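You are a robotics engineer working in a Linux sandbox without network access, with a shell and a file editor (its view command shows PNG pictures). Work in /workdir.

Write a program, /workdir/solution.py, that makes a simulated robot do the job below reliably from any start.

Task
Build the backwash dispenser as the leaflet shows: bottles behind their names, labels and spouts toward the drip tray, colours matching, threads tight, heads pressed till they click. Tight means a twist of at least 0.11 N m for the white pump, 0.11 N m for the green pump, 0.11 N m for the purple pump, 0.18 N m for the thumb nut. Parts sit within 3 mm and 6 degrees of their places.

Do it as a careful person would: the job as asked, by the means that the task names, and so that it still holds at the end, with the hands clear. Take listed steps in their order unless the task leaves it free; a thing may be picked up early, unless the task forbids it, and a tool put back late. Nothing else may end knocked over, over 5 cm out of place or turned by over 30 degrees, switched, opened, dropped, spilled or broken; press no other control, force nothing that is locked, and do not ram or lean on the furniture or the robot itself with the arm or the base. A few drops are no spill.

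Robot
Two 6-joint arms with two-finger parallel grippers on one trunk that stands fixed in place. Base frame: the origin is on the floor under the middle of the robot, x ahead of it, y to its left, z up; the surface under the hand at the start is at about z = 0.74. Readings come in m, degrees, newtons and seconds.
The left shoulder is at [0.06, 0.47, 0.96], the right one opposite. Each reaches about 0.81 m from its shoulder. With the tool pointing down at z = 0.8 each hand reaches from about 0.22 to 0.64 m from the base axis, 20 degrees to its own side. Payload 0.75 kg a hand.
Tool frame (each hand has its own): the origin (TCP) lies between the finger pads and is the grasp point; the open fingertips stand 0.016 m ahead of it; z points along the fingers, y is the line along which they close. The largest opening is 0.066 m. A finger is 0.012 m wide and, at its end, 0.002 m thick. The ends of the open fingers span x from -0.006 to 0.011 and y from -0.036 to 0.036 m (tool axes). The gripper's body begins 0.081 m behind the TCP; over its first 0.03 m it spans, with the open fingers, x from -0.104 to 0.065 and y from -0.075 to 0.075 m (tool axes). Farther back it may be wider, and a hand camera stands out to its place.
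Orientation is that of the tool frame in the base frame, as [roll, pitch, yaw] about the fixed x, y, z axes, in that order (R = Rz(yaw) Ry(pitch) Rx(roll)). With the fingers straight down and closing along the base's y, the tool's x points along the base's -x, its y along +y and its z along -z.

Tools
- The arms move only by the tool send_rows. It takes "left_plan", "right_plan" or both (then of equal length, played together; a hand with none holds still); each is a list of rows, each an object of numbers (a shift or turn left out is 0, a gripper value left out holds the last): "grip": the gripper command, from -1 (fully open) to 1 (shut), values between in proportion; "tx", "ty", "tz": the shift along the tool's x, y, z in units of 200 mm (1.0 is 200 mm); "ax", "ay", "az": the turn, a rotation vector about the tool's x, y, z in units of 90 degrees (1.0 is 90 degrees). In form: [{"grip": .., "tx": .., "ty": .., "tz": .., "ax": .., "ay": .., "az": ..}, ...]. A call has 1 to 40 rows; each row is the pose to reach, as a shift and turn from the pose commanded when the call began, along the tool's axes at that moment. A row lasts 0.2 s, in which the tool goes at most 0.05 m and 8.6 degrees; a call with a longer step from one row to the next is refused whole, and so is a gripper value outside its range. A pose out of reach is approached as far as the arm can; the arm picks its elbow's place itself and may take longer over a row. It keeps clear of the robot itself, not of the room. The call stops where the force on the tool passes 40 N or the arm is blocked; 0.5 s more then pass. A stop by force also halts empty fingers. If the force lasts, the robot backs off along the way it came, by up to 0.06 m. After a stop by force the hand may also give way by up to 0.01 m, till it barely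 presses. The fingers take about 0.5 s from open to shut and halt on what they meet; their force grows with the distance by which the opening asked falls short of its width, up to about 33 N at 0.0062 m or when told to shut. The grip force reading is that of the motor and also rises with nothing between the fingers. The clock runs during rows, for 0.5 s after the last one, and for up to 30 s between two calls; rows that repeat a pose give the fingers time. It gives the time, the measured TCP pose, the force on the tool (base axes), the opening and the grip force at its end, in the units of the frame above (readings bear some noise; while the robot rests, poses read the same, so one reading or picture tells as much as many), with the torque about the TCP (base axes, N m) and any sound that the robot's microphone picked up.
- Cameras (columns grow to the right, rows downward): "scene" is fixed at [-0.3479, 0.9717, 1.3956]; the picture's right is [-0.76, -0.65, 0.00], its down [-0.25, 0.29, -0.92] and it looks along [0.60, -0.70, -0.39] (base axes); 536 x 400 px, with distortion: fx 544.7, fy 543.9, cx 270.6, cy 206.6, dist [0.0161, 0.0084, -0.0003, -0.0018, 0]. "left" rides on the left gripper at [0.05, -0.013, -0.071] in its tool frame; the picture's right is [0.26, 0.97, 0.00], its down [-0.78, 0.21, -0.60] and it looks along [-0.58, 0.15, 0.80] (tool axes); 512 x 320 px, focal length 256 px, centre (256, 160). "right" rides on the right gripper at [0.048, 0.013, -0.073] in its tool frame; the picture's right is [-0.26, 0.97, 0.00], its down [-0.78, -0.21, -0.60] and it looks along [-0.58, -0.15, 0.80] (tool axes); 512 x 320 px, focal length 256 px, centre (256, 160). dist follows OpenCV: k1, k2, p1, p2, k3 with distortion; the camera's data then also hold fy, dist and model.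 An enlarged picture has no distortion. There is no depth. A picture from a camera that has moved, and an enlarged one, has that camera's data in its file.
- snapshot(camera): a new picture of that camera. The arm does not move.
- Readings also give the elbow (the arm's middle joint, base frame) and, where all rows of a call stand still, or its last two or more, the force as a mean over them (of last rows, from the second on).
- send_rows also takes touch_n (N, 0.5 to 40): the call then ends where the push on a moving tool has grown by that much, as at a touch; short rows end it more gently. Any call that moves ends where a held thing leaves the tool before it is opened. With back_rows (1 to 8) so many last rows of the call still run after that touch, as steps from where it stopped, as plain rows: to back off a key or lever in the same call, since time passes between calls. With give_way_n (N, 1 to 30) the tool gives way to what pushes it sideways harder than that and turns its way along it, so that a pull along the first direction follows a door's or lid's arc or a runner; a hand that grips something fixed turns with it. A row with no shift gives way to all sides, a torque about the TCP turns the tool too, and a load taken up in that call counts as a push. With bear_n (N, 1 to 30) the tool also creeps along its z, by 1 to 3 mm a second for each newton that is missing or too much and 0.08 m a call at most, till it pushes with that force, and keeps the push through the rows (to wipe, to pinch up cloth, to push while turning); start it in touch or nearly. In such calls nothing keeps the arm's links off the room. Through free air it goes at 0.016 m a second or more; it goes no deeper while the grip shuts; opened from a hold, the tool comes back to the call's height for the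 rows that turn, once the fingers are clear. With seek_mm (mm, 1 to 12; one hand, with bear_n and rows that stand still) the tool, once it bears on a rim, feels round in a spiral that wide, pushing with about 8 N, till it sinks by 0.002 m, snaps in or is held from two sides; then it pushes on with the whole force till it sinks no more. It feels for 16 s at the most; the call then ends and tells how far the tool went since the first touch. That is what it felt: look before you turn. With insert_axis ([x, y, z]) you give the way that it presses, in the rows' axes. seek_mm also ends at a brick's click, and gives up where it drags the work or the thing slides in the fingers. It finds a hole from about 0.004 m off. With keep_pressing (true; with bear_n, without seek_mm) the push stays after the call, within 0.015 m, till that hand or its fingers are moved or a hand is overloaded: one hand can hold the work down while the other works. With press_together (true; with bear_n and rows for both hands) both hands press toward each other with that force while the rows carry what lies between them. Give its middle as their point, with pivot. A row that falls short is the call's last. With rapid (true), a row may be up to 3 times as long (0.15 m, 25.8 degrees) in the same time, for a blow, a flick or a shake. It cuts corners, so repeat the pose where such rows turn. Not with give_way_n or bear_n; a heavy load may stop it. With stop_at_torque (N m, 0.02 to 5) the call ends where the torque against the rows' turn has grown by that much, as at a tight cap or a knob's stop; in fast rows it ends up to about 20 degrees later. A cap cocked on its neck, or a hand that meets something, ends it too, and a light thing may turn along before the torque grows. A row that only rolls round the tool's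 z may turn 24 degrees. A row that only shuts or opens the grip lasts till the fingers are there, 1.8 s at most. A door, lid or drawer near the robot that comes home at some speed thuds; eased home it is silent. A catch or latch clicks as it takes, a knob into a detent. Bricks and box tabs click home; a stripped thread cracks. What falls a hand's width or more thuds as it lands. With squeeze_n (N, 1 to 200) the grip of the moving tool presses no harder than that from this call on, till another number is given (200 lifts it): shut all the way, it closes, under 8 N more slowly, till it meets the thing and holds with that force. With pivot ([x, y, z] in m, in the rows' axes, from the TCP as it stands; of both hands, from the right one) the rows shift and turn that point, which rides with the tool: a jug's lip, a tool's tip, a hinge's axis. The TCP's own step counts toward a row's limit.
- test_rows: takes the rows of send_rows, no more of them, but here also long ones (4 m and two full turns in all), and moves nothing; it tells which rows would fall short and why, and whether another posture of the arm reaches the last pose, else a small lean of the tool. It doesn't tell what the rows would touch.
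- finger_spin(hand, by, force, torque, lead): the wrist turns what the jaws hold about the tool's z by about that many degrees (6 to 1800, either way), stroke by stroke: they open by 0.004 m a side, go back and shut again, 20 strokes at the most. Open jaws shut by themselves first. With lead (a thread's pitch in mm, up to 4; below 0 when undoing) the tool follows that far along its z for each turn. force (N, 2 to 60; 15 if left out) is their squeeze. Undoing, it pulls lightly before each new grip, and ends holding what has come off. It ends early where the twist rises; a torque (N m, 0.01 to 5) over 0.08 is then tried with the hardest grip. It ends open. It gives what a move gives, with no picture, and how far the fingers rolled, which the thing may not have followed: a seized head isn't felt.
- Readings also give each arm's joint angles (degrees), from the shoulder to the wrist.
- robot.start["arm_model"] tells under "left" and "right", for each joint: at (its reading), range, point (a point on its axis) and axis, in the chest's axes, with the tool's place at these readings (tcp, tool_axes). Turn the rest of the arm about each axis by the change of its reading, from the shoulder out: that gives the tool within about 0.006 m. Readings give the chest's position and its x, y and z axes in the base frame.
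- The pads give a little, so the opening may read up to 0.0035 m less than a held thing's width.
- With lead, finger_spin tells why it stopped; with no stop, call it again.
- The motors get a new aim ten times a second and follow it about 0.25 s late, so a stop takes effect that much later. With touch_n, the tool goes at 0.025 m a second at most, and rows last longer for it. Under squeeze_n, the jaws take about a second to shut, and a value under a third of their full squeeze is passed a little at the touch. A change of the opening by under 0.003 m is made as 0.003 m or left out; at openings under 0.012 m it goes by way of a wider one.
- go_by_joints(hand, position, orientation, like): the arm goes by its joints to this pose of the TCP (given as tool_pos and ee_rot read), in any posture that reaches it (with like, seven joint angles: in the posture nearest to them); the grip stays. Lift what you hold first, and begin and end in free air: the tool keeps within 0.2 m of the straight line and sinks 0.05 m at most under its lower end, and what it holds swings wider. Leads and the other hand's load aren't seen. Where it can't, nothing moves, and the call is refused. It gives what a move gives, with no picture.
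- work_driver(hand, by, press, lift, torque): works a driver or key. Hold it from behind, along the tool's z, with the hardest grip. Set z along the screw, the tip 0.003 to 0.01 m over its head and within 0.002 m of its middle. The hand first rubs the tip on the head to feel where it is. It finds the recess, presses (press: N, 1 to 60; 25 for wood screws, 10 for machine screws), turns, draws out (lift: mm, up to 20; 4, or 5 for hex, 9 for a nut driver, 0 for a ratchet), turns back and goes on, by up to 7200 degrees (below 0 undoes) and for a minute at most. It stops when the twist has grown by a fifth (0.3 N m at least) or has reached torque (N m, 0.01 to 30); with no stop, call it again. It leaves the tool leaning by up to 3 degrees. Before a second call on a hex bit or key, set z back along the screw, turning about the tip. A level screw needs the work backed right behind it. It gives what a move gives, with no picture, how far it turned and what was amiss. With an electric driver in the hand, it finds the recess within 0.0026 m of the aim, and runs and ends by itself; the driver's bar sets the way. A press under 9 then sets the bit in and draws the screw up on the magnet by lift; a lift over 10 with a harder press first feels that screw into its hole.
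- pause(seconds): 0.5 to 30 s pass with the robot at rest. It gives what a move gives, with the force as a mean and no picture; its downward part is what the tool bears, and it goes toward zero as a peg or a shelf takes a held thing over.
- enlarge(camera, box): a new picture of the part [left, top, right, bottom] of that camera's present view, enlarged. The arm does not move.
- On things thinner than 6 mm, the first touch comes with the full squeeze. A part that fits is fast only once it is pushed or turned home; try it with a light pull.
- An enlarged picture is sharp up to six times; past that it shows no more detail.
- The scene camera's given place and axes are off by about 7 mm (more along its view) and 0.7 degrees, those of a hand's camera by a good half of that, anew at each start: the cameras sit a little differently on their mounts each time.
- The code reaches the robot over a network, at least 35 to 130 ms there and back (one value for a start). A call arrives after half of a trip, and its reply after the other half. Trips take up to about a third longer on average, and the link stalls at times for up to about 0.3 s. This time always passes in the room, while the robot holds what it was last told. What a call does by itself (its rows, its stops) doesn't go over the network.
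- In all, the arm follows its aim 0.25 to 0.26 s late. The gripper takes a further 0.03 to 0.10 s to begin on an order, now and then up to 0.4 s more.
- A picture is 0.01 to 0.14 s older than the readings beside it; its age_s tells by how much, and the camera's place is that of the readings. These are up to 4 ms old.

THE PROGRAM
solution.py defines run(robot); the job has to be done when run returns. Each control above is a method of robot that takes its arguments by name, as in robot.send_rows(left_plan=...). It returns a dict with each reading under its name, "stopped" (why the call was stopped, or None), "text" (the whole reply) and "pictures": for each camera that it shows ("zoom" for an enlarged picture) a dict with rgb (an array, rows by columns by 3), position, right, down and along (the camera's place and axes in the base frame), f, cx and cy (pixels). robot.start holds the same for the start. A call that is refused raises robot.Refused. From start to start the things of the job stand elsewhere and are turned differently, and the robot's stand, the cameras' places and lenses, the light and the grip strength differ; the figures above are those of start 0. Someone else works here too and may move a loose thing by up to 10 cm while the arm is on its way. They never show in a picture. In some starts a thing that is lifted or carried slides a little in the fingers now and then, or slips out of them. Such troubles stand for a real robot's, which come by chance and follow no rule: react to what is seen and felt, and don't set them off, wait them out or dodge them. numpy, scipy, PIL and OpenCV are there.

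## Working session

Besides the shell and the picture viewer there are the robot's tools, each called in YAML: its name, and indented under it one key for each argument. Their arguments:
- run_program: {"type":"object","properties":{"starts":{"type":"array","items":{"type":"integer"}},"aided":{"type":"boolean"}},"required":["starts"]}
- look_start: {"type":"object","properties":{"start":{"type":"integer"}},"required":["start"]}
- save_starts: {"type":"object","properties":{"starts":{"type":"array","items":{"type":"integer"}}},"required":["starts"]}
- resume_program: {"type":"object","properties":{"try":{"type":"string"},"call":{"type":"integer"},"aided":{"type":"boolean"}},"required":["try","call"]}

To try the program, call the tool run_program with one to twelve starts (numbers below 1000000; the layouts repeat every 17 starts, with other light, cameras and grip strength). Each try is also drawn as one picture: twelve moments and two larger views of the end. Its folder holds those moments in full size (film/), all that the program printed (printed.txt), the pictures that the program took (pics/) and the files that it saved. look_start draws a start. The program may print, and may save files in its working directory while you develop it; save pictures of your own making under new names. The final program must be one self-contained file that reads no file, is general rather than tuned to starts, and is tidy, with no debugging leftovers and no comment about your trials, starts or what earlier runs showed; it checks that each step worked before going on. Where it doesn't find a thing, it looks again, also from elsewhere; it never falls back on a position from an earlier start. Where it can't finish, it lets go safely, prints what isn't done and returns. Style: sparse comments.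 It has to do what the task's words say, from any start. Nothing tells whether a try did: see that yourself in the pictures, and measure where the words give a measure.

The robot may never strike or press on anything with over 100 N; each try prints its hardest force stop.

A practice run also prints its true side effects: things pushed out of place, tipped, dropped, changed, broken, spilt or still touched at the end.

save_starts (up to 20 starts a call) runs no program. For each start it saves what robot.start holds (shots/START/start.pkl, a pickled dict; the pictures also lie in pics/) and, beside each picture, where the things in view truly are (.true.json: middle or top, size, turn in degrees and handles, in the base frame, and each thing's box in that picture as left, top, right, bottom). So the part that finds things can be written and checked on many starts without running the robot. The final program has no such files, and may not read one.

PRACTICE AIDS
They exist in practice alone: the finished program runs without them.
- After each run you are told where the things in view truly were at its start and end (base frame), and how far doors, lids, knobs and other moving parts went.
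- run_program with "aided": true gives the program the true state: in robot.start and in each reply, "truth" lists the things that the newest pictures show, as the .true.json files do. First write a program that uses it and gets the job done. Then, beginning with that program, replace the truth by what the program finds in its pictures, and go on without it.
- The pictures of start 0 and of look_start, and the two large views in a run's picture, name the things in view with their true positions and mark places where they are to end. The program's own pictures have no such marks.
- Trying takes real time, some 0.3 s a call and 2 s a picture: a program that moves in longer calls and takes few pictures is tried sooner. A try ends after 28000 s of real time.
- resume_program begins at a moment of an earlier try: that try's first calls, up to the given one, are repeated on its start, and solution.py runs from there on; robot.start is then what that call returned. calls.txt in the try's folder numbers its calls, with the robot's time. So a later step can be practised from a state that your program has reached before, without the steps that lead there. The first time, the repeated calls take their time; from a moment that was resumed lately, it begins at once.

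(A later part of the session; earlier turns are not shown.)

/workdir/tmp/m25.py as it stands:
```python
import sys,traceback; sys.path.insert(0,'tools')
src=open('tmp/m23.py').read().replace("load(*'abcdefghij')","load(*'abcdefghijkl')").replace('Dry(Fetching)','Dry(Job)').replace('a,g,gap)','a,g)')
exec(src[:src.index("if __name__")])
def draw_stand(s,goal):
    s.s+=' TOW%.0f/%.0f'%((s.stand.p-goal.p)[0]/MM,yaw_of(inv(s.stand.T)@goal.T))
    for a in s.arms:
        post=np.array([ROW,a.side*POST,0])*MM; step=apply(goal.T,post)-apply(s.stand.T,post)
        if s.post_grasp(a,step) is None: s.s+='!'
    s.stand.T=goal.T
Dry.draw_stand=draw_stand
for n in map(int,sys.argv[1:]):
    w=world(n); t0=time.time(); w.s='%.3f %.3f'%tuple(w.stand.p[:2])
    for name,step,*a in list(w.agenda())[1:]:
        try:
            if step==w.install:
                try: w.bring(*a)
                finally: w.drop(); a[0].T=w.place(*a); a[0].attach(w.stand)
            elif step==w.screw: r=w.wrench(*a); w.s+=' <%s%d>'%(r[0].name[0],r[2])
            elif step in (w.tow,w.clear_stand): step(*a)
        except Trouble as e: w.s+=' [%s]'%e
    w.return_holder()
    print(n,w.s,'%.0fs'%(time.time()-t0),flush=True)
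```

```bash
cd /workdir && wc -l src/*.py && ls tools exp && cat tools/build.sh tools/dry.sh
```

```text
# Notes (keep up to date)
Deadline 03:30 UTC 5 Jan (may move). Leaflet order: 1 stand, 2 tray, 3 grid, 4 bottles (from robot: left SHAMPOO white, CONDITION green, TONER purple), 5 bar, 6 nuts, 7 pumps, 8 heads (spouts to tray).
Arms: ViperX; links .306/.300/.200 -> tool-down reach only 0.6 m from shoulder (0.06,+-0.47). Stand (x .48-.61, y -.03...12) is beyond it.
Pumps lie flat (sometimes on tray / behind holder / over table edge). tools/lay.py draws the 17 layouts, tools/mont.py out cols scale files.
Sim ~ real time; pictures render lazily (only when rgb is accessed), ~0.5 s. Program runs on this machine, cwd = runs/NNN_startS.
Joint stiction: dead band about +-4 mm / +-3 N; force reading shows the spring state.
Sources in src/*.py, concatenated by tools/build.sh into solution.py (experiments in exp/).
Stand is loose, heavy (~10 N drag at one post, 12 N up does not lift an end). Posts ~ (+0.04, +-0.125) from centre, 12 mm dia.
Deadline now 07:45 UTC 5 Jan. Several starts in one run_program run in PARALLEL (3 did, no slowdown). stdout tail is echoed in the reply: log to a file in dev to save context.
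runs/005_start{2,5,9}/p*.pkl = close-up pictures (dict rgb,position,right,down,along,f,cx,cy,truth,read) for measuring geometry. src/base0.py = throw-away experiment lib (fk/ik verified).
   128 src/a_math.py
   167 src/b_shape.py
   101 src/base0.py
   185 src/c_models.py
   304 src/d_fit.py
   290 src/e_arm.py
   295 src/f_plan.py
   171 src/g_world.py
   283 src/h_find.py
   213 src/i_hands.py
   217 src/j_clear.py
   199 src/k_fit.py
   167 src/l_job.py
  2720 total
exp:
dev.py
e1.py
e10.py
e11.py
e12.py
e13.py
e14.py
e15.py
e2.py
e3.py
e4.py
e5.py
e6.py
e7.py
e8.py
e9.py
full.py
spies.py

tools:
best.py
build.sh
common.py
data.py
dry.sh
ed.py
fake.py
hands.pkl
lay.py
mont.py
o.sh
par.pkl
plot.py
pm.py
pmodels.py
replay.py
shapefit.py
top.py
v.py
vdata.py
views.pkl
viz.py
w.py
#!/bin/bash
# build.sh            -> final solution.py
# build.sh x.py ...   -> sources + dev harness + experiment files
cd /workdir
if [ $# = 0 ]; then cat src/[a-z]_*.py | grep -v 'self.note = ' > solution.py; else cat src/[a-z]_*.py exp/dev.py "$@" > solution.py; fi
python -c "import ast;ast.parse(open('solution.py').read())" && wc -l solution.py
cd /workdir; export OMP_NUM_THREADS=1 OPENBLAS_NUM_THREADS=1
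(python tmp/m25.py 0 2 4 6 8 10 12 14 16 > tmp/o1.txt 2>&1 & python tmp/m25.py 1 3 5 7 9 11 13 15 > tmp/o2.txt 2>&1; wait); grep -h "^[0-9]" tmp/o1.txt tmp/o2.txt | sort -n; grep -v "^[0-9]" tmp/o1.txt | tail -5;  grep -v "^[0-9]" tmp/o2.txt | tail -5
```

```bash
cd /workdir && cat src/a_math.py src/e_arm.py
```

```text
"""Builds the backwash dispenser with two arms, guided by the hand cameras."""
import functools
import itertools

import cv2
import numpy as np
from scipy import ndimage
from scipy.optimize import least_squares
from scipy.spatial import ConvexHull
from scipy.spatial.transform import Rotation

MM = 0.001
DEG = np.pi / 180
TABLE = 0.74
EX, EY, EZ = np.eye(3)


# ---------------------------------------------------------------- poses

def rot(v):
    return cv2.Rodrigues(np.asarray(v, float))[0]


def rvec(R):
    v = np.array([R[2, 1] - R[1, 2], R[0, 2] - R[2, 0], R[1, 0] - R[0, 1]]) / 2
    s, c = np.sqrt(v @ v), (R[0, 0] + R[1, 1] + R[2, 2] - 1) / 2
    if s < 1e-6:
        return v if c > 0 else Rotation.from_matrix(R[:3, :3]).as_rotvec()
    return v * np.arctan2(s, c) / s


def norm(v):
    return np.linalg.norm(v, axis=-1)


def unit(v):
    v = np.asarray(v, float)
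    return v / (norm(v)[..., None] + 1e-12)


def frame(R=None, p=(0, 0, 0)):
    T = np.eye(4)
    if R is not None:
        T[:3, :3] = R[:3, :3]
    T[:3, 3] = p
    return T


def shift(x=0.0, y=0.0, z=0.0):
    return frame(None, (x, y, z))


def turn(axis, degrees):
    return frame(rot(np.asarray(axis, float) * degrees * DEG))


def flat(x, y, z, yaw):
    return frame(turn(EZ, yaw), (x, y, z))


def inv(T):
    return frame(T[:3, :3].T, -T[:3, :3].T @ T[:3, 3])


def apply(T, X):
    return np.asarray(X, float) @ T[:3, :3].T + T[:3, 3]


def twist(T):
    return np.r_[T[:3, 3], rvec(T)]


def untwist(d):
    return frame(rot(d[3:]), d[:3])


def wrap(a, period=360):
    return (a + period / 2) % period - period / 2


def heading(v):
    return np.arctan2(v[1], v[0]) / DEG


def yaw_of(T):
    return heading(T[:2, 0])


def angle(a, b):
    return np.arccos(np.clip(unit(a) @ unit(b), -1, 1)) / DEG


def align(a, b):
    """The smallest rotation that takes direction a to b."""
    axis = np.cross(a, b)
    if norm(axis) < 1e-9:
        axis = np.cross(a, EX if abs(unit(a)[0]) < 0.9 else EY)
    return turn(unit(axis), angle(a, b))


def about(point, T):
    return shift(*point) @ T @ shift(*-np.asarray(point))


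def between(A, B, s):
    R = A[:3, :3] @ rot(s * rvec(A[:3, :3].T @ B[:3, :3]))
    return frame(R, A[:3, 3] + s * (B[:3, 3] - A[:3, 3]))


def steps(A, B, mm, degrees):
    d = twist(inv(A) @ B)
    n = int(max(norm(d[:3]) / (mm * MM), norm(d[3:]) / (degrees * DEG))) + 1
    return [between(A, B, k / n) for k in range(1, n)] + [B]


def margins(mm, degrees):
    return np.r_[np.ones(3) * mm * MM, np.ones(3) * degrees * DEG]


def spread(mm, degrees):
    """A pose covariance from standard deviations."""
    return np.diag(margins(mm, degrees) ** 2)


def reframe(T):
    """Maps a small motion given in the axes of T to the axes that T is given in."""
    return np.kron(np.eye(2), T[:3, :3])



# ---------------------------------------------------------------- arms

UPPER, ELBOW_SET, FOREARM, HAND = 0.3, 0.06, 0.3, 0.2
FLANGE = np.array([[0, 0, 1.0], [0, 1, 0], [-1, 0, 0]])
DOWN = frame(np.diag([-1.0, 1, -1]))
PLAY = np.array([0.3, 0.7, 0.33, 0.07, 0.13, 0.22])     # degrees by which friction holds each joint back
STIFF = np.array([200, 220, 200, 200, 200, 20]) * DEG ** 2      # J per square degree
WIDEST = 66


class Trouble(Exception):
    pass


def pointing(azimuth, tilt, roll=0.0):
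    return turn(EZ, azimuth) @ turn(EY, -tilt) @ DOWN @ turn(EZ, roll)


def strain(Q):
    """How awkward postures are; infinite where the arm should not go."""
    waist, shoulder, elbow, roll, bend, spin = np.moveaxis(Q, -1, 0)
    ok = ((abs(waist) < 85) & (shoulder > -50) & (shoulder < 67) & (elbow > 33) & (elbow < 150)
          & (abs(roll) < 171) & (bend > 9) & (bend < 122) & (abs(spin) < 171))
    excess = [(shoulder - 55) / 7, (62 - elbow) / 14, (elbow - 130) / 12, (abs(roll) - 140) / 16,
              (30 - bend) / 9, (bend - 105) / 9, (abs(spin) - 145) / 13]
    return np.where(ok, (np.maximum(excess, 0) ** 2).sum(0), np.inf)


class Arm:
    def __init__(self, link, name):
        self.link, self.name, self.side = link, name, 1 if name == 'left' else -1
        self.shoulder = np.array([0.06, 0.47 * self.side, 0]) + link.reading['chest position']
        self.errors = np.zeros(9)
        self.fix = np.zeros(6)
        self.hand = Node(np.eye(4))
        self.fingers, self.pinch = Node(np.eye(4), self.hand), Node(np.eye(4), self.hand)
        self.held, self.origin, self.width, self.casts, self.astray = None, None, 0, [], False
        self.update()
        start = link.robot.start['pictures'][name]
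        axes = Rotation.from_matrix(np.c_[start['right'], start['down'], start['along']]).as_matrix()
        self.camera = Node(inv(self.read) @ frame(axes, start['position']), self.hand)
        self.body = Node(np.eye(4), self.hand, hand_shape(None, self.side), self.camera)
        self.command = self.read
        self.bias, self.taut = np.zeros(6), np.zeros(6)
        self.map_view(Picture(start, self.camera))

    def __repr__(self):
        return self.name

    @property
    def load(self):
        return self.pinch.rel @ self.held.rel

    @property
    def empty(self):
        return self.gap < self.width / 2

    def fk(self, q):
        A = turn(EZ, q[0]) @ turn(EY, q[1])
        F = shift(*self.shoulder) @ A @ shift(ELBOW_SET, 0, UPPER) @ turn(EY, q[2] - 90) @ shift(FOREARM)
        return F @ turn(EX, q[3]) @ turn(EY, q[4]) @ turn(EX, q[5]) @ frame(FLANGE, (HAND, 0, 0))

    def ik(self, T):
        w = T[..., :3, 3] - HAND * T[..., :3, 2] - self.shoulder
        upper, d = np.hypot(UPPER, ELBOW_SET), norm(w)
        waist, rise = np.arctan2(w[..., 1], w[..., 0]), np.arcsin(w[..., 2] / d)
        lift = np.arccos(np.clip((upper ** 2 + d * d - FOREARM ** 2) / (2 * upper * d), -1, 1))
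        pitch = np.arccos(np.clip((FOREARM ** 2 + d * d - upper ** 2) / (2 * FOREARM * d), -1, 1)) - rise
        shoulder = np.arctan2(UPPER, ELBOW_SET) - rise - lift
        x, y, z = np.moveaxis(T[..., :3, :3] @ FLANGE.T, (-2, -1), (0, 1))
        x, y = x * np.cos(waist) + y * np.sin(waist), y * np.cos(waist) - x * np.sin(waist)
        x, z = x * np.cos(pitch) - z * np.sin(pitch), z * np.cos(pitch) + x * np.sin(pitch)
        return np.stack([waist, shoulder, pitch - shoulder + np.pi / 2, np.arctan2(y[0], -z[0]),
                         np.arccos(np.clip(x[0], -1, 1)), np.arctan2(x[1], x[2])], -1) / DEG

    def offsets(self, q, errors=None):
        """How far the joints truly are from their readings."""
        e = self.errors if errors is None else errors
        a = np.moveaxis(q, -1, 0) * DEG
        pitch = a[1] + a[2] - np.pi / 2
        droop = np.cos(pitch) * np.cos(a[4]) * np.cos(a[3]) - np.sin(pitch) * np.sin(a[4])
        return e[:6] + np.stack([0 * pitch, e[6] * (np.sin(a[1] + 0.2) - 0.6), e[7] * (np.cos(pitch) - 0.85),
                                 -e[8] * np.cos(pitch) * np.sin(a[4]) * np.sin(a[3]), e[8] * droop, 0 * pitch], -1)

    def pose(self, q):
        T = self.fk(q + self.offsets(q))
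        return frame(rot(self.fix[3:]) @ T[:3, :3], T[:3, 3] + self.fix[:3])

    def joints(self, T):
        """The joint readings at which the hand truly is at T."""
        T = np.array(T)
        T[..., :3, :3] = rot(-self.fix[3:]) @ T[..., :3, :3]
        T[..., :3, 3] -= self.fix[:3]
        q = self.ik(T)
        return q - self.offsets(q - self.offsets(q))

    def model(self):
        return self.fk(self.q + self.offsets(self.q))

    def trust_sight(self):
        T, M = self.hand.rel, self.model()
        self.fix = np.r_[T[:3, 3] - M[:3, 3], rvec(T[:3, :3] @ M[:3, :3].T)]

    def trust_joints(self):
        self.fix = np.zeros(6)
        self.update()

    def update(self):
        def get(key):
            return np.array(self.link.reading[f'{self.name}_{key}'], float)
        self.read = frame(Rotation.from_euler('xyz', get('ee_rot'), degrees=True).as_matrix(), get('tool_pos'))
        self.q = self.ik(self.read)
        self.flipped = get('joint angles')[5] < 0
        self.gap, self.force, self.torque = get('finger_gap') / MM, get('contact_force'), get('wrist_torque')
        self.hand.rel = self.pose(self.q)
        self.fingers.shape = finger_shape(round(float(self.gap)), 0.8)

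    def send(self, poses, gap=None, **options):
        """Plays commanded poses; gives the reason if the robot stopped short."""
        poses = [T for A, B in zip([self.command] + poses, poses) for T in steps(A, B, 48, 8.3)]
        for i in range(0, len(poses), 40):
            rows = [dict(zip(('tx', 'ty', 'tz', 'ax', 'ay', 'az'),
                             (twist(inv(self.command) @ T) / np.repeat([0.2, np.pi / 2], 3)).round(7).tolist()))
                    for T in poses[i:i + 40]]
            if gap is not None:
                rows[0]['grip'] = float(np.clip(1 - 2 * gap / WIDEST, -1, 1))
            reply = self.link.call('send_rows', **{self.name + '_plan': rows}, **options)
            stopped = reply['stopped']
            self.command = self.read if stopped else poses[i:i + 40][-1]
            if stopped:
                self.taut = np.zeros(6)
            elif 'out of reach' in reply['text']:
                stopped, self.astray, self.command = 'out of reach', True, self.fk(self.q + self.bias + self.taut * PLAY)
            if self.held and gap is None and self.empty:
                raise Trouble(f'the {self.held} slipped out')
            if stopped:
                return stopped

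    def grip(self, gap, squeeze=200, rows=1):
        self.send([self.command] * rows, gap, squeeze_n=squeeze)

    def follow(self, way, speed=1.0, free=True, rest=0, **options):
        """Goes through joint readings, leading each joint by what friction and weight take off it."""
        aims, last = [self.ik(self.command)], self.q
        learning = min(0.4 + np.abs(way[-1] - last).max() / 15, 1)
        for q in way:
            self.taut = np.clip(self.taut + (q - last) / 0.12, -1, 1)
            aims.append(q + self.bias + self.taut * PLAY)
            last = q
        aims = np.array(aims)
        s = np.linspace(0, len(way), 4 * len(way) + int(np.abs(np.diff(aims, axis=0)).sum() / 3) + 1)

        def at(s):
            return [self.fk(q) for q in np.array([np.interp(s, range(len(aims)), a) for a in aims.T]).T]
        fine = at(s)
        d = np.array([twist(inv(A) @ B) for A, B in zip(fine, fine[1:])])
        time = np.r_[0, np.cumsum(np.maximum(norm(d[:, :3]) / 0.04, norm(d[:, 3:]) / (7.5 * DEG)))]
        n = int(time[-1] / speed) + 1
        pace = np.r_[0.35, 0.7, np.ones(n - 2), 0.7, 0.35] if n > 3 else np.ones(n)
        poses = at(np.interp(np.cumsum(pace) / pace.sum() * time[-1], time, s))
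        stopped = self.send(poses[:-1] + [fine[-1]] * (1 + rest), **options)
        if free and not stopped:
            self.bias += learning * (np.clip(aims[-1] - self.q - self.taut * PLAY, -4, 4) - self.bias)
        return stopped

    def relax(self):
        """Takes the strain off whatever the hand holds."""
        self.taut = np.zeros(6)
        self.follow([self.q], 0.3, free=False)

    def slide(self, T, speed=0.25, via=(), **options):
        way = self.joints([S for A, B in zip([self.hand.T, *via], [*via, T]) for S in steps(A, B, 8, 4)])
        if np.abs(np.diff(np.vstack([self.q, way]), axis=0)).max() > 45 or way[:, 2].min() < 20:
            raise Trouble(f'the {self.name} arm cannot get there')
        return self.follow(way, speed, **options)

    def miss(self, T, point):
        """What takes the hand to T: the shift of a point of it and a turn, in the room's axes."""
        H = self.hand.T
        return np.r_[apply(T, point) - apply(H, point), rvec(T[:3, :3] @ H[:3, :3].T)]

    def jacobian(self, point):
        return np.array([self.miss(self.pose(self.q + 0.01 * d), point) / 0.01 for d in np.eye(6)]).T

    def edge(self, T, scale, point):
        """One short step toward T that spares joints which would first have to take up their play."""
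        miss, J, best = self.miss(T, point) / scale, self.jacobian(point) / scale[:, None], None
        for use in itertools.product((0, 1), repeat=3):
            use = np.r_[use, 1, 1, 1]
            A = J * use
            step = np.linalg.solve(A.T @ A + 0.02 * np.eye(6), A.T @ miss)
            doubt = use * (0.05 + 0.15 * PLAY * (1 - self.taut * np.sign(step)))
            cost = ((miss - A @ step) ** 2).sum() + ((J * doubt) ** 2).sum()
            if best is None or cost < best[0]:
                best = cost, step
        return self.follow([self.q + best[1]])

    def settle(self, T, scale, point=(0, 0, 0), tries=5):
        for _ in range(tries):
            if np.abs(self.miss(T, point) / scale).max() < 1 or self.edge(T, scale, point):
                break
        return np.abs(self.miss(T, point) / scale).max() < 1

    def sink(self, T, scale, point, step=3 * MM, patience=4):
        """Lowers the hand to T in short steps, keeping it right over T; tells whether nothing held it up."""
        lowest, stalled, bias = np.inf, 0, self.bias.copy()
        while stalled <= patience:
            miss = self.miss(T, point)
            height = -miss[2]
            if height < 0.8 * MM:
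                return True
            stalled += 1
            if height < lowest - 0.3 * step:
                lowest, stalled, bias = height, 0, self.bias.copy()
            down = step if np.abs(miss / scale)[:2].max() < 1.5 else 0.4 * step
            if self.edge(shift(z=max(height - down, -MM)) @ T, scale, point):
                break
        self.bias = bias
        return False

    def wiggle(self, T, point, force, radius=0.0, yaw=0.0, rows=36):
        """Presses straight down while the hand spirals round the upright through T, and comes back to it."""
        J, scale, miss = self.jacobian(point), margins(0.3, (1.5, 1.5, 0.2)), self.miss(T, point) * (1, 1, 0, 1, 1, 1)
        steer = np.linalg.pinv(J / scale[:, None] * (1, 0, 1, 1, 1, 1), 1e-3) / scale
        poses, last = [], self.q
        for k in range(1, rows + 1):
            reach = radius * MM * np.interp(k / rows, (0, 0.85, 1), (0.2, 1, 0))
            d = reach * np.cos(0.7 * k), reach * np.sin(0.7 * k), 0, 0, 0, yaw * DEG * np.sin(k * 4 * np.pi / rows)
            q = self.q + steer @ (miss + d) - J[2] * force * min(k / 3, 1) / STIFF
            self.taut, last = np.clip(self.taut + (q - last) / 0.12, -1, 1), q
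            poses.append(self.fk(q + self.bias + self.taut * PLAY))
        return self.send(poses)

    def reset(self, q):
        """Goes by the joints to a known command, with the wrist bent the usual way."""
        T = self.fk(q)
        like = np.insert(q * (-self.side, 1, 1, -self.side, 1, -self.side), 2, 0)
        self.link.call('go_by_joints', hand=self.name, position=T[:3, 3].tolist(), like=like.tolist(),
                       orientation=Rotation.from_matrix(T[:3, :3]).as_euler('xyz', degrees=True).tolist())
        self.command, self.taut, self.bias, self.astray = T, np.zeros(6), q - self.q, False

    def map_view(self, wide):
        u = np.mgrid[4:wide.size[0]:8, 4:wide.size[1]:8].transpose(1, 2, 0)
        X = self.camera.p + 0.3 * wide.rays(u.reshape(-1, 2))
        free = ~hidden(self.camera.p, X, [self.fingers], grow=1.5 * MM).reshape(u.shape[:2])
        self.view = free & wide.inside(u, 10), wide.f / 8, wide.centre / 8

    def sees(self, c):
        """Whether points, given in the camera's axes, show in the picture past the open fingers."""
        free, f, centre = self.view
        u = np.clip(c[..., :2] / np.maximum(c[..., 2:], 1e-4) * f + centre, 0, np.array(free.shape) - 1).astype(int)
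        return free[u[..., 0], u[..., 1]]

    def picture(self, box=None):
        if box is not None:
            reply = self.link.call('enlarge', camera=self.name, box=[int(v) for v in box])
            return Picture(reply['pictures']['zoom'], self.camera)
        wide = Picture(self.link.call('snapshot', camera=self.name)['pictures'][self.name], self.camera)
        if self.casts:
            wide.classify(np.median(self.casts, axis=0))
        return wide

    def enlarge(self, wide, X, most=4.0):
        """A closer picture of the points X, in a list; none if they fill the wide one."""
        u = np.clip(wide.project(X), 0, wide.size)
        share = max((np.ptp(u, axis=0) / wide.size).max() + 0.06, 1 / most)
        if share > 0.75:
            return []
        half = share * wide.size / 2
        middle = np.clip((u.min(0) + u.max(0)) / 2, half, wide.size - half)
        return [self.picture([*middle - half, *middle + half])]


class Link:
    def __init__(self, robot):
        self.robot, self.reading, self.heard = robot, dict(robot.start), ''
        self.arms = [Arm(self, 'left'), Arm(self, 'right')]

    def call(self, name, **arguments):
        try:
            reply = getattr(self.robot, name)(**arguments)
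        except self.robot.Refused as refusal:
            raise Trouble(f'{name} was refused: {refusal}')
        self.reading.update({key: value for key, value in reply.items() if key != 'pictures'})
        self.heard += str(reply.get('heard') or '')
        for arm in self.arms:
            arm.update()
        return reply
```

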